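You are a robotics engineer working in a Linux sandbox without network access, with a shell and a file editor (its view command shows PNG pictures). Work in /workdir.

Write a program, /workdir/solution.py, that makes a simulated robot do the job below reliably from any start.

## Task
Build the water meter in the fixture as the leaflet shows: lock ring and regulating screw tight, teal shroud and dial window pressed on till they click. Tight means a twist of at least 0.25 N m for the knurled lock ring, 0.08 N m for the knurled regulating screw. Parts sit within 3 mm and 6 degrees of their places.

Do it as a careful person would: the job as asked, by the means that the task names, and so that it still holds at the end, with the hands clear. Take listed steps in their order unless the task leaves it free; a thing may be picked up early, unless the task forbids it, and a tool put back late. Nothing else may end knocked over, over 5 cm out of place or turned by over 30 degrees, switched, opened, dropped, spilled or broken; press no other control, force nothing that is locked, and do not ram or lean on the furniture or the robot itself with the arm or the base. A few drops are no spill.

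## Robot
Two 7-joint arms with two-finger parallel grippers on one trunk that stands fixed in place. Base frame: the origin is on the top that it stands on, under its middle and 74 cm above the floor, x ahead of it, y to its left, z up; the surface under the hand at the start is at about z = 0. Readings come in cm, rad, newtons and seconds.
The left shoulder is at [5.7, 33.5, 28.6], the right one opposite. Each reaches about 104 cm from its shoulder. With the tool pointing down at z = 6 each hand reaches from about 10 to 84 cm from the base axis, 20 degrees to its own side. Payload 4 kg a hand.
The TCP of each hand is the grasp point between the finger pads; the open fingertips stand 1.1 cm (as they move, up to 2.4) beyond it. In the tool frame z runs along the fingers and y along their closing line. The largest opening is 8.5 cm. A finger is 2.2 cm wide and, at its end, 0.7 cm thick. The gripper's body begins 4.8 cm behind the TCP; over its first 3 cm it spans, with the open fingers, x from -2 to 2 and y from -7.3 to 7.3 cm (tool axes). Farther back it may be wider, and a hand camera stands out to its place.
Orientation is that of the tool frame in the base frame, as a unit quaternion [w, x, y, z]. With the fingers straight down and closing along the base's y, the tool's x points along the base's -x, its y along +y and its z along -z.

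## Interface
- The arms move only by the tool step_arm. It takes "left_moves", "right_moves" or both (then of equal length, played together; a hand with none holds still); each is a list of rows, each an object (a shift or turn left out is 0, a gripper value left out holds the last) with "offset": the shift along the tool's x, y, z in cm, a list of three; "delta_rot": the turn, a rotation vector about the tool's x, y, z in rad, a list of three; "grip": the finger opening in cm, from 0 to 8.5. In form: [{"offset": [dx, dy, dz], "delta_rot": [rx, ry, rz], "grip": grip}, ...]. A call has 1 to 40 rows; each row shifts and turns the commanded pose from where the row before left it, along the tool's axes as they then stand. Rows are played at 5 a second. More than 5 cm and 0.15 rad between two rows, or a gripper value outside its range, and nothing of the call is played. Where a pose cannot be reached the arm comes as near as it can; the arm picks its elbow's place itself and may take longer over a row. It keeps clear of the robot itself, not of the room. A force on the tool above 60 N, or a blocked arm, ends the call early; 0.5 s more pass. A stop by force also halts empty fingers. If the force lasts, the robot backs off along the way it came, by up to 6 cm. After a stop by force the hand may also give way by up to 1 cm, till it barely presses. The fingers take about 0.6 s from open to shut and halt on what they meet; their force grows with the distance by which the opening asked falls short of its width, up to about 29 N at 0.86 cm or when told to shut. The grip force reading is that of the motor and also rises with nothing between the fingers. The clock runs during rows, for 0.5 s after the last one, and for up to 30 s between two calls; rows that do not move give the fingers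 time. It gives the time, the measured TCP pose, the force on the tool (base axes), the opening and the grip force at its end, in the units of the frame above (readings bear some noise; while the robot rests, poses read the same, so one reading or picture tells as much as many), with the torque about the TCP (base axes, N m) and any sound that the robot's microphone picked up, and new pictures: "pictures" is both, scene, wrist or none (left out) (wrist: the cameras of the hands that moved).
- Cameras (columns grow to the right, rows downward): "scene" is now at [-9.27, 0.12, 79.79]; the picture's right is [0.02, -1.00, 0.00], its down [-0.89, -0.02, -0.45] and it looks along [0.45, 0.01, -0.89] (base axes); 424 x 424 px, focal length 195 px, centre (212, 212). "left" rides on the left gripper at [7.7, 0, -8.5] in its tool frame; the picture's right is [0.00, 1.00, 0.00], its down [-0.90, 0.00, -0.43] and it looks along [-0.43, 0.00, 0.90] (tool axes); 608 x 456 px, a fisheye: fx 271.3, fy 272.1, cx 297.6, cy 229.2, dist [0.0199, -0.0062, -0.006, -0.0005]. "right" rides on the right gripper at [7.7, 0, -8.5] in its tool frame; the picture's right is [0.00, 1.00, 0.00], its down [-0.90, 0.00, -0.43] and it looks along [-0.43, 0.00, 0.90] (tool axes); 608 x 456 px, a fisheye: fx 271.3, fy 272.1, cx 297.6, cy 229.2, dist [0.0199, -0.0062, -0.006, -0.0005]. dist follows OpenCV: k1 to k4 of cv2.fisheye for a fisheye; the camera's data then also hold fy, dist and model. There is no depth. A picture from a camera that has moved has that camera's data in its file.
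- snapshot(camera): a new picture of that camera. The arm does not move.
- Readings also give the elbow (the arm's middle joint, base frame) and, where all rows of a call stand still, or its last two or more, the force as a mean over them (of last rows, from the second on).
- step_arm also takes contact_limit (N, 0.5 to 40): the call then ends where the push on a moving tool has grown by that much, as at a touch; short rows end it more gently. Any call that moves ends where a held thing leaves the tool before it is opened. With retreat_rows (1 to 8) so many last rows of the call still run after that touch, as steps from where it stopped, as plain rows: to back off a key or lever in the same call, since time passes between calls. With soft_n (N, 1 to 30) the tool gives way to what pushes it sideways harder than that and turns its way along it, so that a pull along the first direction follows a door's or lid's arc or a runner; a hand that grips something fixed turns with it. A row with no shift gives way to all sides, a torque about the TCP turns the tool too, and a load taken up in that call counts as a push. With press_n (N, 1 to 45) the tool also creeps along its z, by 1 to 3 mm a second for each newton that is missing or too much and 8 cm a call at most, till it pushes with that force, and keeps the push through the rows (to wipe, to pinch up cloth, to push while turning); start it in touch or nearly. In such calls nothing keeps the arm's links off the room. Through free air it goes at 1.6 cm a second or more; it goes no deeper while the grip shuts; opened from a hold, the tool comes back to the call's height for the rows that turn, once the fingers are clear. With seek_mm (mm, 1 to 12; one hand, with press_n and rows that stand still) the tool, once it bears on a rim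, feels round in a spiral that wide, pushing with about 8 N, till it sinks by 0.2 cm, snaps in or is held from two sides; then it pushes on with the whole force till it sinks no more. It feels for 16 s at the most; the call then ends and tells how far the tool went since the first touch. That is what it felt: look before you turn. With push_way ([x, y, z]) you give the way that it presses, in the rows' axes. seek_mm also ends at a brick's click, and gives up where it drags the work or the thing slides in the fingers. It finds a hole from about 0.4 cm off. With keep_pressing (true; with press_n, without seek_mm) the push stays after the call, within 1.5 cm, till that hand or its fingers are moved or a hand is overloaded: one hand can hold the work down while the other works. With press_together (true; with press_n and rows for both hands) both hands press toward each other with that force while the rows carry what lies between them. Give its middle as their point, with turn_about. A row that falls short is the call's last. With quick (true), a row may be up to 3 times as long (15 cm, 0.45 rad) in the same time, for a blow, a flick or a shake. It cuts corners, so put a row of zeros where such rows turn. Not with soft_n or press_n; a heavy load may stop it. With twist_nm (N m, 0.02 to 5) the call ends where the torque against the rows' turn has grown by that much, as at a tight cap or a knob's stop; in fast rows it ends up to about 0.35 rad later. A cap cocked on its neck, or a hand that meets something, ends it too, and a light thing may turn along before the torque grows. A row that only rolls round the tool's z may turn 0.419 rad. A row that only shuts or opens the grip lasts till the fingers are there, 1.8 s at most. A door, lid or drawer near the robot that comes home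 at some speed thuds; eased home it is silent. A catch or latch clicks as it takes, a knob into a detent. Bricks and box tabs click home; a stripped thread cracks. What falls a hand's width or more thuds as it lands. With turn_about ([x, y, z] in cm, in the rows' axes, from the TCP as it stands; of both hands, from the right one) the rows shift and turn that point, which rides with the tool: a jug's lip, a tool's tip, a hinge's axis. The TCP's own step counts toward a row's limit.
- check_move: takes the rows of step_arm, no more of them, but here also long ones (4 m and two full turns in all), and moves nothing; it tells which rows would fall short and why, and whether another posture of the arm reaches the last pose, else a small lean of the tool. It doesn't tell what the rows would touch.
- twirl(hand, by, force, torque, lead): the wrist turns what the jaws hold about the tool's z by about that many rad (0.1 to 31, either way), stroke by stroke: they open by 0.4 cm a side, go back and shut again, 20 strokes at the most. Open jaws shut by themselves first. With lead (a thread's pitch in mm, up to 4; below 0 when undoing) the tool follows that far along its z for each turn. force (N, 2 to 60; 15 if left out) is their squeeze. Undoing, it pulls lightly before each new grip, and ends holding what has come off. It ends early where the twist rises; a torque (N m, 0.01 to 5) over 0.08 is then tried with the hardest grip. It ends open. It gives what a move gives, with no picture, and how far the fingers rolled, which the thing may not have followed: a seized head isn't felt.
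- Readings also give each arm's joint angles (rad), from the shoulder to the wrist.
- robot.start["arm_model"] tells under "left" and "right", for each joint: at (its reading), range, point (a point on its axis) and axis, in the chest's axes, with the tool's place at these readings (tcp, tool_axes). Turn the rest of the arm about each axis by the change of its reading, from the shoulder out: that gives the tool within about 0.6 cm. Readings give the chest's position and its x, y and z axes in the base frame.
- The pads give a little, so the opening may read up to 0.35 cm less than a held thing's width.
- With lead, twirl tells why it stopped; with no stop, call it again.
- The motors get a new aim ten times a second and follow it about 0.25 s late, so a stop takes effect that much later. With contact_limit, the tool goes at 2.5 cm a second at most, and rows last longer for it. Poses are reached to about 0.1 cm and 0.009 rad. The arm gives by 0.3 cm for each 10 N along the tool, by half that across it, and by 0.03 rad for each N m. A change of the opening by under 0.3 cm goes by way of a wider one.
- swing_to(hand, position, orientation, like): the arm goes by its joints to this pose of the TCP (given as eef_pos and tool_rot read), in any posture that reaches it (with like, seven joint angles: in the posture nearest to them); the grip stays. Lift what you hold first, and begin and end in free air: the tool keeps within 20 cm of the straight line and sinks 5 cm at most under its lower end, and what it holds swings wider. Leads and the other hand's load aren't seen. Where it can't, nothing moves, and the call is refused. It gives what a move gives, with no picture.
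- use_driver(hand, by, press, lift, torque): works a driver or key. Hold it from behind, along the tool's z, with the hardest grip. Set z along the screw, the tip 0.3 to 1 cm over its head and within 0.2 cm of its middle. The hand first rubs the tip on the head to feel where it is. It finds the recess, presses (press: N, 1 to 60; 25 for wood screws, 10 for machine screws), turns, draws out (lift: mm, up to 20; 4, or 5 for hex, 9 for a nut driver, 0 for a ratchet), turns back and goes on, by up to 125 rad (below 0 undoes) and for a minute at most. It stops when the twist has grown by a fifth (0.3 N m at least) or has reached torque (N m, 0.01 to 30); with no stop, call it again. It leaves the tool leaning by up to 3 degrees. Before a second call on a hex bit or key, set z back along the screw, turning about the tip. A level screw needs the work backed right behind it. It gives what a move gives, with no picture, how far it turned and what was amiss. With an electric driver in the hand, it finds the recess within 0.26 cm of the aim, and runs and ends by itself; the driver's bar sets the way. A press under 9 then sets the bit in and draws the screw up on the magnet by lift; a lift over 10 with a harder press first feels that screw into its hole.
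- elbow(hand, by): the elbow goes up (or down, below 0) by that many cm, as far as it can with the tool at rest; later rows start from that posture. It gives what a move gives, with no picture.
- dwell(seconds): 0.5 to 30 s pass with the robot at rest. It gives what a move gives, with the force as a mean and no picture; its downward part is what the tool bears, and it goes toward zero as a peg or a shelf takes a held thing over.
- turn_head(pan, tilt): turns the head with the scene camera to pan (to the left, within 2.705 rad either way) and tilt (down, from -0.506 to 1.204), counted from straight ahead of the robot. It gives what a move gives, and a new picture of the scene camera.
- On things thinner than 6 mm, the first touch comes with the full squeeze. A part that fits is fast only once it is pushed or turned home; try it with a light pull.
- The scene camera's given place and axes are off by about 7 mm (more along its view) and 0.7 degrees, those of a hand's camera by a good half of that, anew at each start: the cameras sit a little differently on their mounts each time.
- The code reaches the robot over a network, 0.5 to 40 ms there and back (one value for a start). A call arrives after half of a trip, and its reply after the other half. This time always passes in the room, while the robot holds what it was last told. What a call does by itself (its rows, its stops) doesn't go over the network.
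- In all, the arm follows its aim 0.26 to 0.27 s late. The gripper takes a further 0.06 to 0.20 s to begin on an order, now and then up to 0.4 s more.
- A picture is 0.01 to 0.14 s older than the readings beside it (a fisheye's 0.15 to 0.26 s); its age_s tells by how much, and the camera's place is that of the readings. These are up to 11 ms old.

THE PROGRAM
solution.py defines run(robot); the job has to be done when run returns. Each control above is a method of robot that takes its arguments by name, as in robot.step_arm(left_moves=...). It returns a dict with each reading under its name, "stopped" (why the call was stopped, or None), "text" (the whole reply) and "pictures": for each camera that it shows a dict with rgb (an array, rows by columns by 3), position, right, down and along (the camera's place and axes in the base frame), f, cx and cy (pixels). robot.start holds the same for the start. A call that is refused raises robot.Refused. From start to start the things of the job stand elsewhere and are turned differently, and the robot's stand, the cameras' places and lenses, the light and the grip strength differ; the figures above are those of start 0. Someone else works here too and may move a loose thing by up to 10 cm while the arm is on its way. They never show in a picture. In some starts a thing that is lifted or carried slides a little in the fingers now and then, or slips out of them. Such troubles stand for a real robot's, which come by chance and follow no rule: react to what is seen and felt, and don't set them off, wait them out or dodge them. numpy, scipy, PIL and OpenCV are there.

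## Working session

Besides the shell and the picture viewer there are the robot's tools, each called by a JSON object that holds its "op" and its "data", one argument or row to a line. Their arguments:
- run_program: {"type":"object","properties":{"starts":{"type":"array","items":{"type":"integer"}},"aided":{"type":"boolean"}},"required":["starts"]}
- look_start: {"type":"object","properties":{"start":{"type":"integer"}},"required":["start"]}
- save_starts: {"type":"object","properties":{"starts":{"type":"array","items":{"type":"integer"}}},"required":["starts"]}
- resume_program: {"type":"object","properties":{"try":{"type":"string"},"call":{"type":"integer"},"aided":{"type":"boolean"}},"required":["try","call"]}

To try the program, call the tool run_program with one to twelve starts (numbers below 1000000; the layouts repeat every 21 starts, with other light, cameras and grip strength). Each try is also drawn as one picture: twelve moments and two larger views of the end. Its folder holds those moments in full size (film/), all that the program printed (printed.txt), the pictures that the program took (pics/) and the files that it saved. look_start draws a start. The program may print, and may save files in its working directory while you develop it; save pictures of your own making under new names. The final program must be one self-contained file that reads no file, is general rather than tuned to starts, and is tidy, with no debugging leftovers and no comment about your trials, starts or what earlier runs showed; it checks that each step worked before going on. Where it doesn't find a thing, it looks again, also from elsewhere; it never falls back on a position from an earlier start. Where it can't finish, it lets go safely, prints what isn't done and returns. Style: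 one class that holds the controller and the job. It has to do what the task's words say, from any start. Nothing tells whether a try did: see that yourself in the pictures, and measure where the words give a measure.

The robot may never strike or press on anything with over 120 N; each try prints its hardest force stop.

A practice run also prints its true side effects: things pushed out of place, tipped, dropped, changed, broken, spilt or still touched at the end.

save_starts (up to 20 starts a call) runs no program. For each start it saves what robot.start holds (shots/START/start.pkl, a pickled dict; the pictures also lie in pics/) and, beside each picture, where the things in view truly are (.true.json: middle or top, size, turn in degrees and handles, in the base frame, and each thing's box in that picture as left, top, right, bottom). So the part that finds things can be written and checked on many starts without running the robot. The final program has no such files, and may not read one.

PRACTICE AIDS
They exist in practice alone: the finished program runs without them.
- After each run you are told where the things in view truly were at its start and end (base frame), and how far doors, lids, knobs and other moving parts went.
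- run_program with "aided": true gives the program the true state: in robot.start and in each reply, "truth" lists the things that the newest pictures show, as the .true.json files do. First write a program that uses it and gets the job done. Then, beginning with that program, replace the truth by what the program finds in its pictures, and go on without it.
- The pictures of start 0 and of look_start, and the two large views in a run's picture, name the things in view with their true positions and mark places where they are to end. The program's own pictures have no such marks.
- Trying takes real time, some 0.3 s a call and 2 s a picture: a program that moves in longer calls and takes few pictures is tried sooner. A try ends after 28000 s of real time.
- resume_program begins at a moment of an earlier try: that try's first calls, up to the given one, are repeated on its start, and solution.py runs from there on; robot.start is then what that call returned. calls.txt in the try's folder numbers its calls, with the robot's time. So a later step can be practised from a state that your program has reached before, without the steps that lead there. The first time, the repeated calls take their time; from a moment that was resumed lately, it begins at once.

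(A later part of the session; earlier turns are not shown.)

```bash
cd /workdir; sed -n 1300,1720p dev/core.py; cat dev/dbg.py dev/full.py dev/x4.py dev/show.sh
```

```text
            self.boss = self.meter + self.fixture[1] @ BOSS_PLACE
            place, share = self.fit_boss(self.look_at_boss(), self.boss + PARTS["body"].seat * UP)
            self.log("boss", place - self.boss, share)
            if share > 0.4 and apart(place, self.boss) < 0.6:
                self.boss = place * (1, 1, 0)
                return True
        return False

    def spot(self, views, name):
        """Looks for a standing part around its place and notes its pose; one that still seems to be there is taken at that."""
        near = self.loose[name][0]
        places, score = self.part_map(views, name, near, 13, 0.125)
        hints = [self.best_place(name, places, score * allowed)[:2] for allowed in (apart(places, near) < 1, True)]
        for place, enough in [(place, 0.3) for best, place in hints if best > 0.2] + [(near, 0.6)]:
            pose, share = self.locate(views, name, place)
            self.log("spot", name, [round(hint[0], 2) for hint in hints], pose[0], share, enough)
            if share > enough:
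                self.loose[name] = pose
                return
        raise Trouble(f"the {name} is not where it was")

    def examine(self, name, near, views=None):
        """Takes a close look for a part at a place, and notes how it lies if it is there."""
        if name == "screw" and apart(near, self.seat(name)) < 1:
            views = self.look_at_boss()
        views = views or self.look_around(near, 26 if name == "body" else 20, 3)
        fit = self.recognise(views, name, near)
        if not self.convincing(views, name, fit):
            self.loose.pop(name, None)
            return False
        self.loose[name] = fit.pose
        if name == "seal" and tilt_of(fit.pose[1]) < 0.5:
            self.loose[name] = self.fit_seal(views, fit.pose, SEATED[:5])[0]
        if name == "register" and self.home(name):
            self.loose[name] = fit.pose[0], self.dial_axes(views, fit.pose[0])
        if name != "screw" and self.home(name):
            host = [each for each in ("body", "lock", "shroud") if each in self.built + [name]][-1]
            (middle, _), share = self.fit_round(views, host, scattered(self.seat(host), LEVEL, 0.15), SLIDING)
            self.log("host", host, middle - self.fixture[0], share, self.loose[name][0] - self.seat(name), np.degrees(tilt_of(self.loose[name][1])))
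            self.meter = middle * (1, 1, 0) if share > 0.5 else self.meter
        return True

    def seek(self, name):
        """Looks for a part around the place where it was last, then all over the bench."""
        for centre in [self.step.last, self.step.source, *self.stations(), self.step.last]:
            try:
                views = self.look_around(centre * (1, 1, 0) + UP, 32, 2, 0.25)
                places = chain(self.hunches(views, name, centre), [centre] * (centre is self.step.last))
                if any(self.examine(name, place) for place in places):
                    return
            except Trouble as trouble:
                print(f"While looking for the {name}: {trouble}.")
        raise Trouble(f"the {name} was not found")

    # ------------------------------------------------------------------ taking and setting down

    def standing(self, name):
        """Whether a part is on the bench the way it was laid out."""
        place, axes = self.loose[name]
        if name == "seal":
            return tilt_of(axes) < 0.5 and place[2] < 1.3
        return tilt_of(axes) < 0.06 and abs(place[2] - self.footing(name, place)[2]) < 0.2

    def approach(self, name):
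        """Hovers over a standing part, following it if it has been moved; returns the pose for the grasp."""
        for _ in range(5):
            place, axes = self.loose[name]
            if name == "seal":
                views = self.look_around(place + 1.5 * UP, 14.5, 2)
            else:
                grasp = self.reach(self.grasps(name), HOVER).pose
                views = [self.look(self.active)]
            self.spot(views, name)
            found, turn = self.loose[name][0], self.loose[name][1] @ axes.T
            if np.linalg.norm(found - place) > 0.8 or np.linalg.norm(rotvec(turn)) > 0.2:
                continue
            if name == "seal":
                self.find_rail(views, found)
                return self.reach(self.grasps(name), HOVER).pose
            if name == "register":
                self.loose[name] = found, self.dial_axes(views, found)
            return found + turn @ (grasp[0] - place), turn @ grasp[1]
        raise Trouble(f"the {name} did not stay in one place")

    def close_on(self, name, pose, width, spare=1.2):
        """Goes in along the fingers, stopping at any touch, and grips; the soft seal only lightly."""
        hand = self.active
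        self.grip(hand, width + (0.8 if name == "seal" else spare))
        for goal, stride, limit in ((backed(pose, 0.5), 0.5, 5), (pose, 0.1, 3)):
            if self.move(hand, goal, stride=stride, contact_limit=limit):
                break
            self.trim(hand, goal)
        if (pose[0] - self.pose(hand)[0]) @ pose[1][:, 2] > 0.25:
            raise Trouble(f"the fingers met something on their way to the {name}")
        self.grip(hand, width - 0.5 if name == "seal" else 0)
        self.log("gripped", name, self.width(hand), width, self.now[hand + "_grasp_force"], self.pose(hand)[0] - pose[0])
        if not -0.45 < self.width(hand) - width < 0.25:
            raise Trouble(f"the fingers did not get the {name}")

    def lift(self, name, place, axes, share=0.0):
        """Notes the gripped part's pose in the hand and raises it clear of what it lies in."""
        hand, tool = self.active, self.pose(self.active)
        self.hold = Record(name=name, place=tool[1].T @ (place - tool[0]), axes=self.aim[hand][1].T @ axes,
                           width=self.width(hand), share=share, slide=0)
        self.step.source = place
        del self.loose[name]
        rise = max(self.summit(place, PARTS[name].radius) + 0.5 - place[2], 2)
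        if self.move(hand, (self.aim[hand][0] + rise * UP, self.aim[hand][1]), stride=0.5, contact_limit=15):
            raise Trouble(f"the {name} did not come up with the hand")

    def pick(self, name):
        """Takes a standing part and measures how it sits between the fingers."""
        grasp = self.approach(name)
        self.close_on(name, grasp, PARTS[name].width)
        place, axes = self.loose[name]
        (found, _), share = self.fit_round([self.look(self.active)], name, scattered(place, axes, 0.15), SLIDING)
        self.log("held", name, share, found - place)
        self.lift(name, found, axes, share)

    def salvage(self, name):
        """Takes a part that has tumbled or caught, and sets it on the mat as nearly upright as one turn of the hand allows."""
        choices = name == "seal" and tilt_of(self.loose[name][1]) < 0.7 and self.grasps(name) or self.any_grasps(name)
        grasp = self.reach(choices, HOVER)
        self.log("salvage", name, grasp.cost, grasp.hand, grasp.pose[0], grasp.pose[1][:, 2], grasp.width, len(choices))
        self.close_on(name, grasp.pose, grasp.width, 1.0)
        self.lift(name, *self.loose[name])
        self.put_down()
        self.examine(name, self.step.last)

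    def holding(self):
        return self.hold is not None and abs(self.width(self.active) - self.hold.width) < 0.3

    def check_hold(self):
        """Looks whether the part has slid down between the fingers, and allows for it."""
        view, hold = self.look(self.active), self.hold
        before = self.held()
        guesses = [(before[0] - slide * UP, before[1]) for slide in (0, 0.25, 0.5, 0.75, 1.0)]
        (place, _), share = self.fit_round([view], hold.name, guesses, (0, 0, 0.4, 0, 0, 0))
        slide = before[0][2] - place[2]
        self.log("hold", hold.name, slide, share, hold.share, self.width(self.active))
        if share < 0.5 * hold.share:
            raise Trouble(f"the {hold.name} has shifted between the fingers")
        if slide > 0.08:
            hold.place, hold.slide = hold.place - slide * view.tool[1][2], hold.slide + slide
        if hold.name == "register":
            hold.axes = view.tool[1].T @ self.dial_axes([view], self.held()[0])

    def release(self, spare=0.5):
        """Eases off, opens just enough, draws back and notes where the part should now be."""
        hand = self.active
        if self.hold:
            place, axes = self.held()
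            self.step.last = place + PARTS[self.hold.name].height / 2 * axes[:, 2]
        self.hold, eased = None, (self.aim[hand][0] + 0.06 * UP, self.aim[hand][1])
        self.move(hand, eased)
        self.grip(hand, self.width(hand) + spare)
        place, axes = backed(eased, 3.5)
        self.move(hand, (place, axes), (place + 4 * np.hypot(*axes[:2, 2]) * UP, axes), stride=0.7)
        self.grip(hand, 8.5)

    def bare_places(self, size):
        """Places on the mat with nothing within a distance of them."""
        bench, others = self.bench, self.surroundings("mat")
        disc = cv2.getStructuringElement(cv2.MORPH_ELLIPSE, (2 * int(size / bench.pitch) + 1,) * 2)
        bare = cv2.erode(((bench.mat > 0.3) * bench.seen).astype(np.uint8), disc, borderValue=0)
        places = bench.points[::12, ::12][bare[::12, ::12] > 0]
        u, v, _ = ((places - self.fixture[0]) @ self.fixture[1]).T
        return places[(abs(u) < 30) & (abs(v) < 18) & (distance(others, places) > size + 1)]

    def put_down(self):
        """Sets the held part on a bare piece of the mat, where it can be taken from straight above."""
        hand, hold, obstacles = self.active, self.hold, self.obstacles("mat")
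        part, (start, _), choices = PARTS[hold.name], self.held(), []
        _, lean, height = stance(hold.name, hold.place, hold.axes, hold.width + 1)
        for place in self.bare_places((8.5 if hold.name == "body" else part.radius) + 1.5):
            later = min(self.effort(each, (place + 4 * UP, pointing_down(yaw))) for each in HANDS for yaw in (0, 2, 4))
            for turn in np.radians(np.arange(-180, 180, 30)):
                axes = pointing_down(yaw_of(self.aim[hand][1]) + turn) @ lean
                pose = (place - axes @ hold.place) * (1, 1, 0) + height * UP, axes
                cost = self.effort(hand, pose) + 2 * later + abs(turn) / 4 + apart(place, start) / 15
                choices.append(Record(cost=cost, place=place, pose=pose))
        clear = (each for each in sorted(choices, key=lambda each: each.cost)
                 if each.cost < np.inf and clearance(obstacles, each.pose, 8.5) > 1.0)
        for choice in islice(clear, 0, 40, 5):
            place, axes = choice.pose
            way = self.route(hand, (place + LIFT * UP, axes))
            if not self.in_reach(hand, way + [choice.pose]):
                continue
            self.go(hand, *way, stride=4.4)
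            if not self.move(hand, (place + 0.8 * UP, axes), stride=0.5, contact_limit=3):
                self.move(hand, (place - 0.3 * UP, axes), stride=0.1, contact_limit=2)
            self.log("put down", hold.name, choice.place, self.pose(hand)[0] - place, np.degrees(tilt_of(self.held()[1])), axes[:, 2])
            if not self.holding():
                raise Trouble(f"the {hold.name} slipped out of the fingers")
            if self.pose(hand)[0][2] - place[2] < 1.2:
                self.loose[hold.name] = choice.place, spin(yaw_of(self.held()[1]) * UP)
                return self.release(1.0 if hold.name == "body" else max(2 * part.radius - hold.width, 0) + 1.0)
        raise Trouble(f"there is no room to put the {hold.name} down")

    # ------------------------------------------------------------------ building

    def placing_yaw(self, place):
        """How the held part is to be turned in the meter: the body and the dial as the fixture is,
        the screw with the fingers clear of the meter, the others as suits the arm."""
        name, along, found = self.hold.name, yaw_of(self.fixture[1]), []
        turns = {"body": [0], "screw": np.array([0, np.pi]) - yaw_of(self.hold.axes.T)}.get(name, np.radians(np.arange(-180, 180, 10)))
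        for turn in turns:
            cost = max(self.effort(self.active, self.carried(place + rise * UP, along + turn + side * SWEEPS.get(name, 0)))
                       for rise, side in ((0, -1), (0, 1), (4, 0)))
            found.append((cost + 4 * abs(turn) * (name == "register"), along + turn))
        if min(found)[0] == np.inf:
            raise Trouble(f"the arm cannot bring the {name} to the meter this way")
        return min(found)[1]

    def insert(self):
        """Lowers the held part into the meter, a little to one side or another if it catches.

        The window is let go just short of its catch: once fast, it would pry the shroud loose."""
        name, hand = self.hold.name, self.active
        part, middle = PARTS[name], self.seat(name) * (1, 1, 0)
        yaw, entry = self.placing_yaw(middle + part.stop * UP), max(part.entry, part.stop)
        self.travel(hand, self.carried(middle + (max(entry, 4.6) + 1.5) * UP, yaw))
        for u, v, turn in NUDGES:
            self.check_hold()
            lowest = part.stop + 0.08 if name == "window" else part.stop - 0.45 - self.hold.slide
            above, below, clear = (self.carried(middle + self.fixture[1] @ (u, v, height), yaw + turn)
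                                   for height in (entry + 0.35, lowest, entry + 1.0))
            stopped = self.move(hand, above, stride=0.3, contact_limit=4)
            if not stopped:
                self.trim(hand, above)
                stopped = self.move(hand, below, stride=0.1, contact_limit=8 if name in ("body", "shroud") else 3)
            place = self.held()[0]
            self.log("lowered", name, place - middle - part.stop * UP, self.now[hand + "_force"], self.width(hand))
            if not self.holding():
                raise Trouble(f"the {name} slipped out of the fingers")
            if not stopped or place[2] < part.stop + (0.45 if name == "seal" else np.clip(0.6 * (entry - part.stop), 0.2, 0.35)):
                self.loose[name] = self.seat(name), self.fixture[1]
                return
            self.go(hand, clear, stride=0.3)
        raise Trouble(f"the {name} does not go in")

    def clasp(self, name, place):
        """Grips a part that stands in the meter from straight above, with room to turn it."""
        part, choices = PARTS[name], []
        tcp = place + (part.tip + tip_reach(part.width)) * UP
        for yaw in yaw_of(self.fixture[1]) + np.radians(np.arange(0, 360, 180 if name == "screw" else 30)):
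            for hand in HANDS:
                cost = max(self.effort(hand, (tcp, pointing_down(yaw + side * SWEEPS.get(name, 0)))) for side in (-1, 1))
                choices += [Record(cost=cost, hand=hand, pose=(tcp, pointing_down(yaw)))] * int(cost < np.inf)
        self.close_on(name, self.reach(choices, HOVER).pose, part.width)

    def tighten(self, name):
        """Screws the held part in till its twist has risen well above what the leaflet asks."""
        hand, (place, axes), self.hold = self.active, self.aim[self.active], None
        level = PARTS[name].seat + PARTS[name].tip + 0.15 + tip_reach(PARTS[name].width)
        self.move(hand, (place + 0.04 * UP, axes))
        for stroke in range(5 if name == "lock" else 45):
            if name == "lock":
                stopped = self.call("twirl", hand=hand, by=12, force=20, torque=0.35, lead=1.5)
            else:
                if stroke == 0:
                    self.grip(hand, PARTS[name].width + 0.8)
                back = np.r_[place[:2], level], spin(SWEEPS[name] * UP) @ axes
                self.go(hand, back)
                self.trim(hand, back)
                stopped = self.call("twirl", hand=hand, by=2 * SWEEPS[name], force=25, torque=0.13, lead=1.0)
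            self.aim[hand] = self.pose(hand)
            self.log("twirl", name, stroke, self.aim[hand][0] - place, stopped or "going")
            if stopped:
                break
        self.move(hand, (self.aim[hand][0] + 4 * UP, self.aim[hand][1]), stride=1)
        self.grip(hand, 8.5)
        if "torque asked" not in (stopped or ""):
            raise Trouble(f"the {name} did not get tight ({stopped or 'it keeps turning'})")

    def press(self, name, force, across=None):
        """Pushes on a part's rim with both fingertips, set across a direction; returns how proud it then stands."""
        part, hand = PARTS[name], self.active
        inner, outer, top = *part.rings[-1][:2], part.height
        opening = np.clip(inner + outer - 0.7, 0, 3.5 if part.seat < 3.5 else 8.5)
        yaws = np.radians(np.arange(0, 360, 30)) if across is None else across + np.array([-0.5, 0.5]) * np.pi
        poses = [(self.meter + (part.seat + top + tip_reach(opening)) * UP, pointing_down(yaw)) for yaw in yaws]
        place, axes = min(poses, key=lambda pose: self.effort(hand, pose))
        above = place + (self.summit(self.meter, 4) + 2 - part.seat - top) * UP, axes
        self.grip(hand, opening)
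        self.travel(hand, above)
        self.trim(hand, above)
        self.move(hand, (place + max(-0.6, 3.7 - part.seat - top) * UP, axes), stride=0.08, contact_limit=force)
        proud = self.pose(hand)[0][2] - place[2]
        self.go(hand, above, stride=0.4)
        self.grip(hand, 8.5)
        self.log("pressed", name, proud, self.heard)
        return proud

    def click_on(self, name):
        """Presses till the catch has been heard to take, and has not popped loose again during the last press."""
        for force in (10, 10, 15, 22):
            before = len(self.heard)
            if self.press(name, force) < 0.2 and {"snap", "click"} & set(self.heard) and "pop" not in self.heard[before:]:
                return
        raise Trouble(f"the {name} did not click on")

    def refasten(self):
        """A pop tells that a catch has let go. The shroud's takes only when the shroud itself is pushed down."""
        for _ in range(4):
            if "pop" not in self.heard:
                return
            self.clasp("shroud", self.seat("shroud"))
            hand, self.heard = self.active, []
            self.play(hand, [{"offset": [0, 0, 0.07]}] * 5 + [{}, {}, {"grip": PARTS["shroud"].width + 1.2}])
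            self.aim[hand] = self.pose(hand)
            self.go(hand, backed(self.aim[hand], HOVER), stride=0.7)
            self.log("refastened", self.heard)
            self.press("window", 10)
        raise Trouble("the shroud or the window keeps popping loose")

    def seat(self, name):
        boss = self.meter + self.fixture[1] @ BOSS_PLACE if self.boss is None else self.boss
        return (boss if name == "screw" else self.meter) + PARTS[name].seat * UP

    def home(self, name):
        """Whether a part lies where it belongs, level and all the way down."""
        shift, tilt = self.loose[name][0] - self.seat(name), tilt_of(self.loose[name][1])
        return np.linalg.norm(shift) < 0.3 and (shift[2] < 0.17 and tilt < 0.2 if name == "seal" else tilt < 0.1)

    def turned_right(self, name):
        """The body and the dial have to face the way that the leaflet shows."""
        if name == "register":
            self.log("dial", np.degrees(wrap(yaw_of(self.loose[name][1]) - yaw_of(self.fixture[1]))))
            return abs(wrap(yaw_of(self.loose[name][1]) - yaw_of(self.fixture[1]))) < 0.09
        return name != "body" or self.find_boss()

    def fasten(self, name):
        """Tightens a threaded part that the hand holds, or clicks on one that has a catch."""
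        if name in THREADED:
            self.tighten(name)
        if name in SNAPPED:
            self.click_on(name)
        self.step.fast = True
        if name in ("window", "screw"):
            self.refasten()

    def advance(self, name):
        """Does what the way a part lies calls for, and looks at the outcome."""
        part, (place, axes), step = PARTS[name], self.loose[name], self.step
        aside, tilt, step.last = apart(place, self.seat(name)), tilt_of(axes), place + part.height / 2 * axes[:, 2]
        entered = aside < 0.5 and tilt < 0.3 and place[2] < part.stop + 1.0
        if step.fast and name in THREADED:
            print(f"Looking at the {name} again.")
        elif entered and name in THREADED and aside < 0.2 and tilt < 0.1 and place[2] < part.stop + 0.25:
            self.clasp(name, place)
            self.fasten(name)
        elif entered and name in SNAPPED or step.fast and name in SNAPPED:
            self.fasten(name)
        elif entered and name not in ("body", *THREADED) and not self.home(name) and step.pushes:
            self.press(name, 9, np.arctan2(axes[1, 2], axes[0, 2]) + step.pushes.pop())
        elif not self.standing(name) or not self.grasps(name):
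            return self.salvage(name)
        else:
            self.pick(name)
            if self.hold.axes[2, 2] > -0.999:
                return self.put_down()
            self.insert()
            if name not in THREADED:
                self.release()
            self.fasten(name)
        step.last = self.seat(name) + part.height / 2 * UP
        top = self.meter + self.summit(self.meter, 4) * UP
        self.examine(name, step.last, None if name == "screw" else self.look_around(top, 14.5, 2, hands=[self.active]))

    def let_go(self):
        """A part still held goes back on the mat, and the hand rises clear."""
        if self.holding():
            try:
                return self.put_down()
            except Trouble as trouble:
                print(f"While putting down: {trouble}.")
        self.release(0.8)

    def install(self, name):
        """One step of the leaflet, carried on from wherever the part turns up after a mishap."""
        self.heard = []
        self.step = Record(last=self.meter, source=self.meter + UP, fast=False, pushes=[-0.5, 0.5, 0])
        if name == "screw" and not self.find_boss():
            raise Trouble("the boss for the screw was not found")
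        for _ in range(16):
            if name not in self.loose:
                self.seek(name)
            try:
                if self.home(name) and (self.step.fast or name not in THREADED + SNAPPED) and self.turned_right(name):
                    del self.loose[name]
                    return self.built.append(name)
                self.advance(name)
            except Trouble as trouble:
                print(f"Trying again: {trouble}.")
                self.let_go()
                self.loose.pop(name, None)
        raise Trouble(f"the {name} could not be put in")

    def build(self):
        self.find_bench()
        for hand in ("right", "left"):
            self.measure_fixture(hand)
        self.meter = self.fixture[0]
        self.survey()
        for name in PARTS:
            self.install(name)

    def work(self):
        """Does the job, or as much of it as can be done, and takes the hands clear."""
        try:
            self.build()
            print("The meter is built.")
        except Trouble as trouble:
            print(f"Stopped: {trouble}. Not built in: {', '.join(name for name in PARTS if name not in self.built) or 'none'}.")
        try:
            if self.active:
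                self.let_go()
                self.park(self.active)
        except Trouble as trouble:
            print(f"While withdrawing: {trouble}.")


import pickle, glob, builtins, traceback
np.set_printoptions(precision=2, suppress=True, linewidth=220)
KEY = dict(body='meter body', strainer='strainer', chamber='measuring chamber', impeller='impeller', cover='chamber cover', seal='seal ring', plate='sealing plate', shield='shield ring', lock='lock ring', register='register', shroud='shroud', window='window', screw='screw', leaflet='leaflet')
def note(*a, **k):
    with open('log.txt', 'a') as f: builtins.print(*a, file=f, **k)
def print(*a, **k):
    note('PRINT', *a); builtins.print(*[str(x)[:110] for x in a])
class Proxy:
    def __init__(self, robot): self._r = robot; self.calls = 0; self.truth = {}; self.start = robot.start; self.Refused = robot.Refused; self.absorb(robot.start)
    def absorb(self, r):
        for t in r.get('truth') or []:
            for k, v in KEY.items():
                if v in t['name']: self.truth[k] = t
    def __getattr__(self, name):
        f = getattr(self._r, name)
        def call(**k):
            self.calls += 1; r = f(**k); self.absorb(r)
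            extra = [l for l in r['text'].split('\n') if l and 'joints allow' not in l and not l.startswith(('time', 'left_', 'right_', 'chest', 'head', 'stopped', 'every row', 'stops so far', 'hardest', 'fingers rolled', 'strokes'))]
            if extra and name != 'snapshot': note('   >>', self.calls, name, extra)
            return r
        return call
class Dbg(MeterBuilder):
    count = 0
    def __init__(self, robot):
        super().__init__(Proxy(robot))
    @property
    def truth(self): return self.robot.truth
    def log(self, *words):
        note(f"[{self.now['time']:.0f} #{self.robot.calls}]", *[(round(float(w), 3) if isinstance(w, (float, np.floating)) else w[:70] if isinstance(w, str) and w.startswith('stopped') else w) for w in words])
    tag = ''
    def look(self, camera):
        import sys
        v = super().look(camera); self.count += 1
        f = sys._getframe(1); why = f.f_code.co_name
        if why == 'look_around': why = f.f_back.f_code.co_name
        d = dict(vars(v)); d['rgb'] = cv2.imencode('.jpg', d['rgb'].astype(np.uint8), [cv2.IMWRITE_JPEG_QUALITY, 98, cv2.IMWRITE_JPEG_SAMPLING_FACTOR, cv2.IMWRITE_JPEG_SAMPLING_FACTOR_444])[1]
        state = {k: v for k, v in vars(self).items() if k not in ('robot', 'now', 'bench')}
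        pickle.dump(dict(view=d, mount=self.mount, truth=dict(self.truth), fixture=self.fixture, leaflet=self.leaflet, state=state), open(f'v{self.count:03d}_{self.tag}_{why}.pkl', 'wb'))
        return v
    def install(self, name):
        self.tag = name; self.checkpoint(name)
        super().install(name)
        t = self.truth.get(name)
        if t: note('TRUTH', name, np.array(t['centre'][:2]) - self.fixture[0][:2], t['foot_top_z'], t['tilt'], t['yaw'])
    def convincing(self, views, name, fit):
        ok = super().convincing(views, name, fit); t = self.truth.get(name)
        if t: note('    truth', ok, 'err', fit.pose[0] + PARTS[name].height / 2 * fit.pose[1][:, 2] - t['centre'], 'tilt', t['tilt'], 'yaw', t['yaw'], 'BADFIT' * int(ok != (np.linalg.norm(fit.pose[0] + PARTS[name].height / 2 * fit.pose[1][:, 2] - t['centre']) < 0.6)))
        return ok
    def checkpoint(self, tag):
        d = {k: v for k, v in vars(self).items() if k not in ('robot', 'now')}
        if self.bench is not None and getattr(Dbg, 'saved', None) is not self.bench:
            Dbg.saved = self.bench; pickle.dump(Record(pitch=self.bench.pitch, points=self.bench.points.astype(np.float32), mat=self.bench.mat.astype(np.float16), seen=self.bench.seen.astype(np.uint8)), open('bench.pkl', 'wb'))
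        d['bench'] = None
        pickle.dump((d, self.robot.calls, self.robot.truth, {k: v for k, v in self.robot.start.items() if k != 'pictures'}), open(f'state_{tag}.pkl', 'wb'))
        note('CHECKPOINT', tag, self.robot.calls)
    def restore(self, run, tag):
        d, self.robot.calls, self.robot.truth, self.robot.start = pickle.load(open(glob.glob(f'/workdir/runs/{run}*/state_{tag}.pkl')[0], 'rb'))
        vars(self).update(d); self.bench = pickle.load(open(glob.glob(f'/workdir/runs/{run}*/bench.pkl')[0], 'rb'))
    def restore_view(self, run, number, calls):
        self.restore(run, 'body'); d = pickle.load(open(glob.glob(f'/workdir/runs/{run}*/v{number:03d}_*.pkl')[0], 'rb'))
        vars(self).update(d['state']); self.robot.truth = d['truth']; self.robot.calls = calls; self.aim = {h: self.pose(h) for h in HANDS}
    def tell(self, *names):
        self.robot.snapshot(camera=self.active)
        for name in names:
            t = self.truth[name]; print('TRUTH', name, np.array(t['centre'][:2]) - self.fixture[0][:2], t['foot_top_z'], t['tilt'], t['yaw'])
def run(robot):
    import time
    b = Dbg(robot); t0 = time.time()
    try: b.work()
    except Exception as e:
        note(traceback.format_exc()); print('FAILED', repr(e))
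    print('built', len(b.built), 'time', b.now['time'], 'real', round(time.time() - t0), 'cpu', round(time.process_time()))
class Drop(Dbg):
    def travel(self, hand, goal):
        import sys
        if sys._getframe(1).f_code.co_name == 'insert':
            name = self.hold.name; n = self.tries[name] = self.tries.get(name, 0) + 1
            if n == 1 and self.rng.random() < (1.0 if name in ('screw', 'impeller') else 0.5):
                rows = self.rows(self.aim[hand], self.route(hand, goal), 4.4); m = len(rows); rows += [{} for _ in range(6)]
                k = int(m * self.rng.uniform(0.1, 1.15)); k = min(k, m); rows[k]['grip'] = min(self.width(hand) + 1.5, 8.5)
                self.play(hand, rows[:k + 5][:40]); self.aim[hand] = self.pose(hand)
                note('TOSSED', name, k, m); self.hold.width = -9
                raise Trouble(f'tossed {name} {k}/{m}')
        return super().travel(hand, goal)
def run(robot):
    import time
    b = Drop(robot); t0 = time.time(); b.tries = {}
    b.rng = np.random.default_rng(int(abs(robot.start['left_eef_pos'][0] * 1000) + robot.start['pictures']['scene']['rgb'].sum()))
    try: b.work()
    except Exception as e:
        note(traceback.format_exc()); print('FAILED', repr(e))
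    print('built', len(b.built), 'time', b.now['time'], 'real', round(time.time() - t0), 'cpu', round(time.process_time()))
# usage: show.sh run-prefix [grep pattern] [width]
for R in /workdir/runs/$1*; do echo "=== $(basename $R)"; grep -v " move \| trim \|stock" $R/log.txt | grep -E "${2:-.}" | sed 's/  */ /g; s/\[ /[/g; s/ \]/]/g' | cut -c1-${3:-170}; done
```

```bash
cd /workdir; sh dev/show.sh 038_start79 "." 200 | sed -n '/CHECKPOINT screw/,$p' | head -70
```

```text
CHECKPOINT screw 766
 >> 768 elbow ['left hand out of reach, approached as far as the arm can: row 1']
[1261 #768] elbow left [0.843, 0.593, 1.166, 1.157, 2.594, -1.703, -2.501] [0.648, 0.478, 0.698, 1.148, 2.838, -1.616, -2.69]
[1283 #777] boss [-0.04 -0.11 1.] 0.624
[1288 #781] spot screw [0, 0] [18.11 -18.38 0.9] 0.0 0.6
PRINT Trying again: the screw is not where it was.
 >> 790 check_move ["left hand would fall short: row 3, 4, 5, 6, 7 (row 3: the arm would meet the robot's body; short by 0.0 cm and 0.122 rad; another posture of the arm reaches the last pose)"]
[1294 #790] check left hand would fall short: row 3, 4, 5, 6, 7 (row 3: the arm would meet the robot's body; short by 0.0 cm and 0.122 rad; another posture of the arm reaches the last pose)
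[1299 #794] upright hunch screw 0 None
[1299 #794] hunch screw 0.428 [9.71 -30.74 0.65]
 >> 796 elbow ['left hand out of reach, approached as far as the arm can: row 1']
[1314 #796] elbow left [0.876, 0.632, 1.279, 1.155, 2.531, -1.742, -2.452] [0.4, 0.431, 0.246, 1.134, 3.04, -1.587, -2.848]
[1326 #808] fit screw [10.52 -30.62 -0.1] off seat [-33.24 -23. -3.8] tilt 30.555 share 0.347 look 0.319 colour 0.0 gap -0.251 merit 1.167
 truth False err [-68.85 -37.84 -1.17] tilt 0 yaw 0.0 
[1326 #808] hunch screw 0.353 [3.71 -2.18 0.65]
 >> 814 check_move ["left hand would fall short: row 1, 2, 3, 4, 5 (row 1: the arm would meet the robot's body; short by 1.0 cm and 0.227 rad; another posture of the arm reaches the last pose)"]
[1343 #814] check left hand would fall short: row 1, 2, 3, 4, 5 (row 1: the arm would meet the robot's body; short by 1.0 cm and 0.227 rad; another posture of the arm reaches the last pose)
 >> 819 check_move ["left hand would fall short: row 2, 3, 4, 5 (row 2: the arm would meet the robot's body; short by 1.0 cm and 0.175 rad; another posture of the arm reaches the last pose)"]
[1345 #819] check left hand would fall short: row 2, 3, 4, 5 (row 2: the arm would meet the robot's body; short by 1.0 cm and 0.175 rad; another posture of the arm reaches the last pose)
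[1348 #823] fit screw [3.68 1.45 0.06] off seat [-40.08 9.06 -3.64] tilt 65.507 share 0.18 look 0.309 colour 0.0 gap -0.487 merit -0.549
 truth False err [-74.97 -6.24 -1.39] tilt 0 yaw 0.0 
[1348 #823] hunch screw 0.35 [4.67 -29.42 0.65]
 >> 825 elbow ['left hand out of reach, approached as far as the arm can: row 1']
[1357 #825] elbow left [0.867, 0.63, 1.262, 1.159, 2.536, -1.733, -2.459] [0.628, 0.469, 0.663, 1.15, 2.857, -1.607, -2.709]
 >> 826 check_move ["right hand would fall short: row 20 (row 20: the arm would meet the robot's body; short by 25.2 cm and 0.017 rad; another posture of the arm reaches the last pose)"]
[1357 #826] check right hand would fall short: row 20 (row 20: the arm would meet the robot's body; short by 25.2 cm and 0.017 rad; another posture of the arm reaches the last pose)
 >> 832 check_move ["left hand would fall short: row 1, 2, 3, 4 (row 1: the arm would meet the robot's body; short by 2.2 cm and 0.367 rad; another posture of the arm reaches the last pose)"]
[1370 #832] check left hand would fall short: row 1, 2, 3, 4 (row 1: the arm would meet the robot's body; short by 2.2 cm and 0.367 rad; another posture of the arm reaches the last pose)
 >> 837 check_move ["left hand would fall short: row 1, 2, 3, 4 (row 1: the arm would meet the robot's body; short by 2.2 cm and 0.367 rad; another posture of the arm reaches the last pose)"]
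[1372 #837] check left hand would fall short: row 1, 2, 3, 4 (row 1: the arm would meet the robot's body; short by 2.2 cm and 0.367 rad; another posture of the arm reaches the last pose)
[1374 #841] fit screw [0.98 -30.02 1.15] off seat [-42.77 -22.41 -2.55] tilt 90.54 share 0.579 look 0.608 colour 0.0 gap 0.289 merit 10.019
 truth False err [-77.17 -36.97 -0.66] tilt 0 yaw 0.0 
[1374 #841] hunch screw 0.344 [9.83 -33.98 1.15]
 >> 844 elbow ['left hand out of reach, approached as far as the arm can: row 1']
[1391 #844] elbow left [0.927, 0.757, 1.564, 1.162, 2.347, -1.859, -2.321] [0.588, 0.449, 0.567, 1.15, 2.911, -1.604, -2.749]
[1402 #856] fit screw [9.42 -34.41 1.55] off seat [-34.33 -26.79 -2.15] tilt 146.692 share 0.329 look 0.353 colour 0.0 gap -0.282 merit 0.543
 truth False err [-69.14 -41.58 -0.96] tilt 0 yaw 0.0 
 >> 862 check_move ["left hand would fall short: row 4, 5, 6, 7 (row 4: the arm would meet the robot's body; short by 0.2 cm and 0.332 rad; another posture of the arm reaches the last pose)"]
[1414 #862] check left hand would fall short: row 4, 5, 6, 7 (row 4: the arm would meet the robot's body; short by 0.2 cm and 0.332 rad; another posture of the arm reaches the last pose)
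 >> 867 check_move ["left hand would fall short: row 8, 9, 10, 11 (row 8: the arm would meet the robot's body; short by 0.2 cm and 0.332 rad; another posture of the arm reaches the last pose)"]
[1419 #867] check left hand would fall short: row 8, 9, 10, 11 (row 8: the arm would meet the robot's body; short by 0.2 cm and 0.332 rad; another posture of the arm reaches the last pose)
 >> 868 check_move ["left hand would fall short: row 9, 10, 11, 12, 13, 14 (row 9: the arm would meet the robot's body; short by 0.1 cm and 0.454 rad; another posture of the arm reaches the last pose)
[1419 #868] check left hand would fall short: row 9, 10, 11, 12, 13, 14 (row 9: the arm would meet the robot's body; short by 0.1 cm and 0.454 rad; another posture of the arm reaches the last pose)
[1426 #872] fit screw [18.93 -20.64 2.03] off seat [-24.82 -13.03 -1.67] tilt 108.0 share 0.0 look -0.0 colour 0.0 gap 0.555 merit -0.05
 truth False err [-60.84 -27.89 -0.04] tilt 0 yaw 0.0 
 >> 874 elbow ['left hand out of reach, approached as far as the arm can: row 1']
[1435 #874] elbow left [0.911, 0.744, 1.52, 1.157, 2.365, -1.84, -2.335] [0.435, 0.438, 0.305, 1.136, 3.016, -1.587, -2.829]
[1444 #882] upright hunch screw 0 None
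[1444 #882] hunch screw 0.674 [53.61 -6.08 2.15]
[1464 #894] fit screw [53.63 -4.75 2.38] off seat [9.87 2.86 -1.32] tilt 77.32 share 0.463 look 0.417 colour 0.216 gap -0.489 merit 0.869
 truth False err [-25.37 -12.58 0.76] tilt 0 yaw 0.0 
[1464 #894] hunch screw 0.606 [43.89 -6.92 5.65]
[1490 #903] fit screw [43.79 -7.6 3.64] off seat [0.04 0.01 -0.06] tilt 0.135 share 0.567 look 0.368 colour 0.745 gap -0.509 merit 10.001
 truth False err [-35.21 -14.6 2.69] tilt 0 yaw 0.0 
[1490 #903] hunch screw 0.518 [46.17 -5.6 2.65]
 >> 909 check_move ['right hand would fall short: row 5, 6 (row 5: the arm would meet the other arm; short by 6.3 cm and 0.035 rad; no clear posture reaches the last pose from here; it does with the t
[1505 #909] check right hand would fall short: row 5, 6 (row 5: the arm would meet the other arm; short by 6.3 cm and 0.035 rad; no clear posture reaches the last pose from here; it does with the tool
 >> 914 check_move ['right hand would fall short: row 6, 7, 8 (row 6: the arm would meet the other arm; short by 0.2 cm and 0.052 rad; no clear posture reaches the last pose from here; it does with th
[1509 #914] check right hand would fall short: row 6, 7, 8 (row 6: the arm would meet the other arm; short by 0.2 cm and 0.052 rad; no clear posture reaches the last pose from here; it does with the t
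[1513 #918] fit screw [46.69 -4.95 1.33] off seat [2.93 2.66 -2.37] tilt 74.374 share 0.614 look 0.331 colour 0.102 gap -0.532 merit 0.713
 truth False err [-32.34 -12.77 -0.24] tilt 0 yaw 0.0 
[1513 #918] hunch screw 0.512 [50.13 -3.56 1.15]
 >> 927 check_move ['right hand would fall short: row 4, 5, 6, 7, 8, 9, 10 (row 4: the arm would meet the other arm; short by 0.6 cm and 0.157 rad; another posture of the arm reaches the last pose)']
[1527 #927] check right hand would fall short: row 4, 5, 6, 7, 8, 9, 10 (row 4: the arm would meet the other arm; short by 0.6 cm and 0.157 rad; another posture of the arm reaches the last pose)
 >> 928 check_move ['right hand would fall short: row 3, 4, 5, 6, 7, 8 (row 3: the arm would meet the other arm; short by 1.0 cm and 0.209 rad; another posture of the arm reaches the last pose)']
[1527 #928] check right hand would fall short: row 3, 4, 5, 6, 7, 8 (row 3: the arm would meet the other arm; short by 1.0 cm and 0.209 rad; another posture of the arm reaches the last pose)
[1533 #932] fit screw [48.52 -4.37 2.05] off seat [4.76 3.24 -1.65] tilt 112.949 share 0.407 look 0.423 colour 0.009 gap -0.292 merit 2.466
 truth False err [-30.49 -10.59 -0.08] tilt 0 yaw 0.0 
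[1549 #940] upright hunch screw 0 None
[1549 #940] hunch screw 0.672 [53.7 -5.68 2.65]
```

```bash
cd /workdir; for s in 63 67 79; do sh dev/show.sh 038_start$s "." 200 | sed -n '/CHECKPOINT strainer/,/CHECKPOINT chamber/p' | head -24; done
```

```text
CHECKPOINT strainer 107
[209 #112] spot strainer [np.float32(0.81), np.float32(0.81)] [34.96 18.95 0.] 0.809 0.3
[216 #116] gripped strainer 0.02 4.4 35.5 [-0.03 -0.03 0.06]
PRINT Trying again: the fingers did not get the strainer.
[237 #129] upright hunch strainer 0.754 [37.66 13.46 0.]
[260 #142] fit strainer [37.51 13.32 0.11] off seat [10.05 8.29 -1.39] tilt 0.169 share 0.923 look 1.438 colour 0.914 gap 0.152 merit 201.139
 truth True err [0.01 0.02 0.11] tilt 0 yaw -51.0 
[268 #146] spot strainer [np.float32(0.8), np.float32(0.8)] [37.49 13.34 0.] 0.83 0.3
[277 #153] gripped strainer 4.33 4.4 43.4 [0.05 0.02 0.01]
[278 #155] held strainer 0.719 [0.03 0.03 0.]
[283 #159] hold strainer 0.023 0.624 0.719 4.33
[288 #162] lowered strainer [-0. 0. 0.02] [-0.1, 0.4, 0.6] 4.33
[300 #174] fit strainer [27.47 5.05 1.58] off seat [0.01 0.02 0.08] tilt 0.196 share 0.695 look 1.23 colour 0.495 gap 0.067 merit 135.452
 truth True err [-0.03 -0.04 0.08] tilt 0 yaw -60.0 
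[300 #174] host body [-0.02 0.05 1.] 0.676 [0.01 0.02 0.08] 0.196
TRUTH strainer [0. 0.1] [1.5, 3.3] 0 -60.0
CHECKPOINT chamber 174
CHECKPOINT strainer 111
[215 #116] spot strainer [np.float32(0.79), np.float32(0.79)] [35.45 15.69 0.] 0.846 0.3
[222 #121] gripped strainer 4.33 4.4 26.5 [-0.02 -0. -0.01]
[223 #123] held strainer 0.732 [-0.03 0.06 0.]
TOSSED strainer 3 7
PRINT Trying again: tossed strainer 3/7.
[247 #138] upright hunch strainer 0.684 [38.23 11.64 0.]
[270 #151] fit strainer [38.46 11.72 0.38] off seat [10.91 6.77 -1.12] tilt 7.342 share 0.929 look 1.41 colour 0.869 gap 0.154 merit 198.874
 truth True err [0.04 0.02 0.08] tilt 172 yaw -60.0 
[282 #153] salvage strainer 0.774 left [37.55 11.67 3.18] [0. -0. -1.] 4.359 512
[291 #159] gripped strainer 4.37 4.359 26.8 [-0.01 -0.02 0.03]
[298 #164] put down strainer [38.63 4.13 0.] [0.03 -0. 0.19] 0.277 [-0.12 0.06 -0.99]
[318 #180] fit strainer [38.68 4.13 0.] off seat [11.12 -0.82 -1.5] tilt 0.0 share 0.909 look 1.429 colour 0.903 gap 0.05 merit 218.785
 truth True err [-0.02 0.03 0.] tilt 180 yaw -89.0 
[325 #184] spot strainer [np.float32(0.8), np.float32(0.8)] [38.69 4.16 0.] 0.898 0.3
[335 #192] gripped strainer 0.51 4.4 24.6 [-0.15 0.09 -0.02]
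PRINT Trying again: the fingers did not get the strainer.
[348 #204] upright hunch strainer 0.643 [40.49 4.81 0.]
[366 #216] fit strainer [40.42 4.74 0.] off seat [12.86 -0.21 -1.5] tilt 0.0 share 0.887 look 1.433 colour 0.904 gap 0.05 merit 212.167
 truth True err [0.02 0.04 0.] tilt 180 yaw -76.0 
[372 #220] spot strainer [np.float32(0.79), np.float32(0.79)] [40.4 4.76 0.] 0.941 0.3
[380 #225] gripped strainer 4.38 4.4 26.9 [0.03 -0. -0.01]
[381 #227] held strainer 0.746 [0.06 -0.02 0.]
[385 #231] hold strainer 0.028 0.6 0.746 4.38
CHECKPOINT strainer 115
[231 #119] spot strainer [np.float32(0.81), np.float32(0.81)] [31.45 2.36 0.] 0.898 0.3
[239 #124] gripped strainer 0.01 4.4 17.1 [0. 0.02 0.02]
PRINT Trying again: the fingers did not get the strainer.
[252 #136] upright hunch strainer 0.7 [32.35 10.89 0.]
[268 #148] fit strainer [32.22 11.06 0.] off seat [-17.76 18.53 -1.5] tilt 0.0 share 0.887 look 1.427 colour 0.919 gap 0.05 merit 211.208
 truth True err [0.02 0.06 -0.] tilt 0 yaw -34.0 
[275 #152] spot strainer [np.float32(0.8), np.float32(0.8)] [32.21 11.09 0.] 0.909 0.3
[283 #158] gripped strainer 4.35 4.4 20.2 [0.01 0.08 0.04]
[284 #160] held strainer 0.789 [0.02 0.07 0.]
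[290 #164] hold strainer 0.002 0.744 0.789 4.35
[296 #169] lowered strainer [-0.08 0.03 0.01] [-0.4, -1.2, 0.8] 4.35
[308 #181] fit strainer [49.96 -7.47 1.52] off seat [-0.03 0.01 0.02] tilt 0.226 share 0.732 look 1.233 colour 0.539 gap 0.059 merit 147.293
 truth True err [-0.04 0.04 0.02] tilt 0 yaw -35.0 
[308 #181] host body [-0.03 0.05 1.] 0.676 [-0.03 0.01 0.02] 0.226
TRUTH strainer [0. 0.02] [1.5, 3.3] 0 -35.0
CHECKPOINT chamber 181
```

```bash
cd /workdir; grep -a "stock\|rail\|leaflet" runs/038_start79/log.txt | cut -c1-160 | head -20; sh dev/show.sh 038_start79 "." 200 | sed -n '/CHECKPOINT screw/,$p' | grep -v check | grep -n "fit screw\|PRINT\|spot\|gripped\|salvage\|upright\|truth" | tail -60 | head -44; ls runs/038_start79 | head -20
```

```text
[88 #65] leaflet 0.609 [1.38 0.12 0.  ]
[88 #65] stock lock 0.901 [ 83.22 -17.8    0.  ] 0.0
[88 #65] stock shroud 0.865 [66.12 -2.8   0.  ] 0.0
[88 #65] stock shield 0.783 [ 75.27 -17.05   0.  ] 0.0
[88 #65] stock cover 0.777 [42.87  5.6   0.  ] 0.0
[88 #65] stock window 0.721 [67.02  8.6   0.  ] 0.0
[88 #65] stock strainer 0.67 [31.17  2.45  0.  ] 0.0
[88 #65] stock seal 1.0 [24.72 10.25  0.  ] 0.219
[88 #65] stock impeller 0.72 [20.67 -0.7   0.  ] 0.184
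[88 #65] stock register 0.75 [52.92  8.    0.  ] 0.212
[88 #65] stock body 0.711 [ 24.12 -16.75   0.  ] 0.222
[88 #65] stock plate 0.829 [ 66.72 -18.7    0.  ] 0.125
[88 #65] stock chamber 0.568 [27.27 -7.    0.  ] 0.22
[88 #65] stock screw 0.495 [ 18.12 -18.4    0.  ] 0.33
[88 #65] rail 0.424 [21.  7.  0.]
[546 #336] rail 0.463 [21.06  6.94  0.  ]
118: truth True err [-0.21 0.1 -0.95] tilt 0 yaw 0.0 BADFIT
119:[2087 #1307] spot screw [np.float32(0.97), np.float32(0.97)] [78.78 7.03 0.] 0.736 0.3
120:PRINT Trying again: the fingers met something on their way to the screw.
121:[2105 #1327] upright hunch screw 0.878 [78.97 6.91 0.]
122:[2113 #1343] fit screw [78.79 7.12 0.] off seat [35.03 14.73 -3.7] tilt 0.0 share 0.596 look 1.029 colour 0.966 gap 0.05 merit 22.653
123: truth True err [-0.21 0.12 -0.95] tilt 0 yaw 0.0 BADFIT
124:[2118 #1347] spot screw [np.float32(0.97), np.float32(0.97)] [78.83 7.05 0.] 0.611 0.3
125:PRINT Trying again: the fingers met something on their way to the screw.
126:[2133 #1364] upright hunch screw 0.939 [78.98 6.93 0.]
127:[2141 #1381] fit screw [78.96 7.01 0.] off seat [35.2 14.63 -3.7] tilt 0.0 share 0.69 look 1.077 colour 0.935 gap 0.05 merit 29.325
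128: truth True err [-0.04 0.01 -0.95] tilt 0 yaw 0.0 BADFIT
129:[2146 #1385] spot screw [np.float32(0.98), np.float32(0.98)] [78.84 7.1 0.] 0.597 0.3
130:PRINT Trying again: the fingers met something on their way to the screw.
131:[2161 #1403] upright hunch screw 0.979 [79.02 6.95 0.]
132:[2170 #1420] fit screw [78.97 7.02 0.] off seat [35.22 14.63 -3.7] tilt 0.0 share 0.71 look 1.066 colour 0.932 gap 0.05 merit 30.663
133: truth True err [-0.03 0.02 -0.95] tilt 0 yaw 0.0 BADFIT
134:[2174 #1424] spot screw [np.float32(0.98), np.float32(0.98)] [78.85 7.07 0.] 0.681 0.3
135:PRINT Trying again: the fingers met something on their way to the screw.
136:[2191 #1443] upright hunch screw 0.865 [79.04 6.96 0.]
137:[2200 #1459] fit screw [78.77 7.11 0.] off seat [35.01 14.73 -3.7] tilt 0.0 share 0.584 look 1.043 colour 0.97 gap 0.05 merit 22.42
138: truth True err [-0.23 0.11 -0.95] tilt 0 yaw 0.0 BADFIT
139:[2204 #1463] spot screw [np.float32(0.98), np.float32(0.98)] [78.83 7.05 0.] 0.736 0.3
140:PRINT Trying again: the fingers met something on their way to the screw.
141:[2222 #1483] upright hunch screw 0.925 [78.95 6.92 0.]
142:[2230 #1500] fit screw [78.97 7.01 0.] off seat [35.22 14.62 -3.7] tilt 0.0 share 0.71 look 1.02 colour 0.888 gap 0.05 merit 29.153
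143: truth True err [-0.03 0.01 -0.95] tilt 0 yaw 0.0 BADFIT
144:[2234 #1504] spot screw [np.float32(0.98), np.float32(0.98)] [78.82 7.01 0.] 0.736 0.3
145:PRINT Trying again: the fingers met something on their way to the screw.
146:[2252 #1524] upright hunch screw 0.929 [79.04 6.94 0.]
147:[2260 #1541] fit screw [78.95 7.01 0.] off seat [35.2 14.62 -3.7] tilt 0.0 share 0.731 look 1.074 colour 0.933 gap 0.05 merit 32.685
148: truth True err [-0.05 0.01 -0.95] tilt 0 yaw 0.0 BADFIT
149:[2265 #1545] spot screw [np.float32(0.97), np.float32(0.97)] [78.79 7.06 0.] 0.653 0.3
150:PRINT Trying again: the fingers met something on their way to the screw.
151:[2282 #1565] upright hunch screw 0.864 [78.89 6.94 0.]
152:[2290 #1582] fit screw [78.97 7.01 0.] off seat [35.22 14.62 -3.7] tilt 0.0 share 0.687 look 1.08 colour 0.936 gap 0.05 merit 28.388
153: truth True err [-0.03 0.01 -0.95] tilt 0 yaw 0.0 BADFIT
154:[2295 #1586] spot screw [np.float32(0.97), np.float32(0.97)] [78.79 7.08 0.] 0.847 0.3
155:PRINT Trying again: the fingers met something on their way to the screw.
156:[2312 #1606] upright hunch screw 0.821 [79.03 6.94 0.]
157:[2320 #1623] fit screw [78.96 7.02 0.] off seat [35.21 14.63 -3.7] tilt 0.0 share 0.72 look 1.04 colour 0.928 gap 0.05 merit 30.26
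158: truth True err [-0.04 0.02 -0.95] tilt 0 yaw 0.0 BADFIT
159:[2325 #1627] spot screw [np.float32(0.98), np.float32(0.98)] [78.78 7.04 0.] 0.611 0.3
160:PRINT Trying again: the fingers met something on their way to the screw.
161:[2340 #1644] upright hunch screw 0.921 [79.02 6.96 0.]
bench.pkl
calls.txt
film
film.png
log.txt
pics
printed.txt
solution.py
state_body.pkl
state_chamber.pkl
state_cover.pkl
state_impeller.pkl
state_lock.pkl
state_plate.pkl
state_register.pkl
state_screw.pkl
state_seal.pkl
state_shield.pkl
state_shroud.pkl
state_strainer.pkl
```

```bash
cd /workdir; sh dev/show.sh 038_start63 "." 190 | sed -n '/CHECKPOINT chamber/,$p' | head -64
```

```text
CHECKPOINT chamber 174
[308 #178] spot chamber [np.float32(0.6), np.float32(0.6)] [34.9 26.57 0.] 0.679 0.3
[315 #182] gripped chamber 3.78 3.8 43.5 [-0.03 0.01 0.12]
[316 #184] held chamber 0.596 [-0.02 -0.01 0.]
TOSSED chamber 5 10
PRINT Trying again: tossed chamber 5/10.
[341 #199] upright hunch chamber 0 None
[341 #199] hunch chamber 0.748 [27.56 5.14 3.65]
[363 #211] fit chamber [27.49 5. 3.44] off seat [0.02 -0.05 1.94] tilt 175.614 share 0.858 look 0.754 colour 0.185 gap -0.004 merit 13.362
 truth False err [22.56 -53.24 0.65] tilt 90 yaw 127.0 
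[363 #211] hunch chamber 0.723 [42.41 17.44 1.15]
[395 #225] fit chamber [42.75 17.77 2.21] off seat [15.27 12.72 0.71] tilt 177.403 share 0.391 look 0.514 colour 0.006 gap -0.075 merit 3.65
 truth False err [37.82 -40.51 -0.59] tilt 90 yaw 127.0 
[395 #225] hunch chamber 0.721 [30.86 -11.36 3.65]
[422 #238] fit chamber [30.5 -11.54 3.37] off seat [3.02 -16.59 1.87] tilt 158.607 share 0.31 look 0.505 colour 0.113 gap -0.1 merit 0.436
 truth False err [25.78 -70.11 0.63] tilt 90 yaw 127.0 
[422 #238] hunch chamber 0.653 [38.21 -3.56 3.15]
[443 #250] fit chamber [38.65 -3.82 4.67] off seat [11.17 -8.86 3.17] tilt 147.924 share 0.339 look 0.526 colour 0.005 gap -0.845 merit 0.309
 truth False err [33.29 -61.97 2.01] tilt 90 yaw 127.0 
[462 #262] fit chamber [27.41 5.02 3.45] off seat [-0.07 -0.03 1.95] tilt 175.524 share 0.771 look 0.748 colour 0.178 gap -0.003 merit 19.712
 truth False err [22.55 -53.23 0.65] tilt 90 yaw 127.0 
[478 #270] upright hunch chamber 0 None
[478 #270] hunch chamber 0.788 [41.78 33.47 1.65]
[505 #283] fit chamber [41.27 33.63 1.75] off seat [13.8 28.58 0.25] tilt 73.656 share 0.443 look 0.61 colour 0.049 gap -0.399 merit 4.858
 truth False err [37.24 -24.67 0.1] tilt 90 yaw 127.0 
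[505 #283] hunch chamber 0.688 [42.53 18.17 1.65]
[524 #295] fit chamber [42.75 17.8 2.24] off seat [15.27 12.76 0.74] tilt 177.743 share 0.397 look 0.521 colour 0.006 gap -0.054 merit 3.977
 truth False err [37.81 -40.5 -0.56] tilt 90 yaw 127.0 
[524 #295] hunch chamber 0.577 [29.33 9.17 2.15]
[548 #307] fit chamber [29.44 9.55 5.51] off seat [1.97 4.5 4.01] tilt 112.528 share 0.423 look 0.417 colour 0.142 gap -0.174 merit 4.635
 truth False err [23.71 -48.73 3.26] tilt 90 yaw 127.0 
[548 #307] hunch chamber 0.57 [31.13 7.37 1.65]
[566 #319] fit chamber [30.43 9.25 2.25] off seat [2.96 4.21 0.75] tilt 66.789 share 0.453 look 0.448 colour 0.26 gap -0.437 merit 1.831
 truth False err [24.71 -49.02 0.71] tilt 90 yaw 127.0 
[588 #328] upright hunch chamber 0.123 [-0.19 1.45 0.]
[588 #328] hunch chamber 0.747 [27.15 5.01 3.65]
[611 #340] fit chamber [27.39 5. 3.48] off seat [-0.08 -0.04 1.98] tilt 173.439 share 0.724 look 0.722 colour 0.182 gap -0.021 merit 14.687
 truth False err [22.57 -53.24 0.68] tilt 90 yaw 127.0 
[611 #340] hunch chamber 0.715 [30.9 -11.49 3.15]
[634 #352] fit chamber [30.9 -12.26 3.22] off seat [3.43 -17.31 1.72] tilt 144.866 share 0.351 look 0.528 colour 0.132 gap -0.05 merit 2.184
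 truth False err [25.9 -70.05 0.58] tilt 90 yaw 127.0 
[634 #352] hunch chamber 0.581 [29.55 -1.44 2.65]
[655 #364] fit chamber [31.25 -2.39 2.48] off seat [3.78 -7.43 0.98] tilt 118.176 share 0.341 look 0.491 colour 0.002 gap -0.497 merit 0.372
 truth False err [25.56 -60.69 0.16] tilt 90 yaw 127.0 
[655 #364] hunch chamber 0.575 [30.15 11.61 3.15]
 >> 367 elbow ['right hand out of reach, approached as far as the arm can: row 1']
[670 #367] elbow right [-0.867, 0.51, -0.663, 1.107, 0.307, 1.62, -0.016] [-0.826, 0.492, -0.578, 1.108, 0.264, 1.609, 0.017]
[687 #379] fit chamber [29.89 12.56 1.25] off seat [2.42 7.51 -0.25] tilt 63.322 share 0.321 look 0.496 colour 0.001 gap -0.5 merit 0.433
 truth False err [25.8 -45.74 -0.24] tilt 90 yaw 127.0 
[711 #388] upright hunch chamber 0 None
[711 #388] hunch chamber 0.621 [7.83 29.66 2.15]
[736 #401] fit chamber [8.42 29.52 2.16] off seat [-19.05 24.47 0.66] tilt 141.122 share 0.266 look 0.521 colour 0.011 gap -0.359 merit -0.894
 truth False err [3.84 -29.25 -0.44] tilt 90 yaw 127.0 
[736 #401] hunch chamber 0.603 [39.78 32.96 3.15]
[755 #413] fit chamber [41.01 33.13 2.15] off seat [13.53 28.09 0.65] tilt 108.235 share 0.422 look 0.55 colour 0.06 gap -0.4 merit 2.3
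 truth False err [36.96 -25.15 -0.03] tilt 90 yaw 127.0 
[755 #413] hunch chamber 0.502 [24.48 12.71 0.65]
[777 #425] fit chamber [24.48 10.33 3.66] off seat [-3. 5.29 2.16] tilt 88.451 share 0.483 look 0.514 colour 0.143 gap -0.527 merit 2.438
 truth False err [20.48 -47.95 1.79] tilt 90 yaw 127.0 
[777 #425] hunch chamber 0.468 [24.93 15.41 4.15]
[799 #437] fit chamber [25.46 12.79 1.93] off seat [-2.02 7.75 0.43] tilt 94.306 share 0.369 look 0.409 colour 0.002 gap -0.608 merit 0.511
 truth False err [20.56 -44.61 -0.03] tilt 90 yaw 127.0 
[813 #445] upright hunch chamber 0 None
[813 #445] hunch chamber 0.702 [42.73 18.08 1.15]
```

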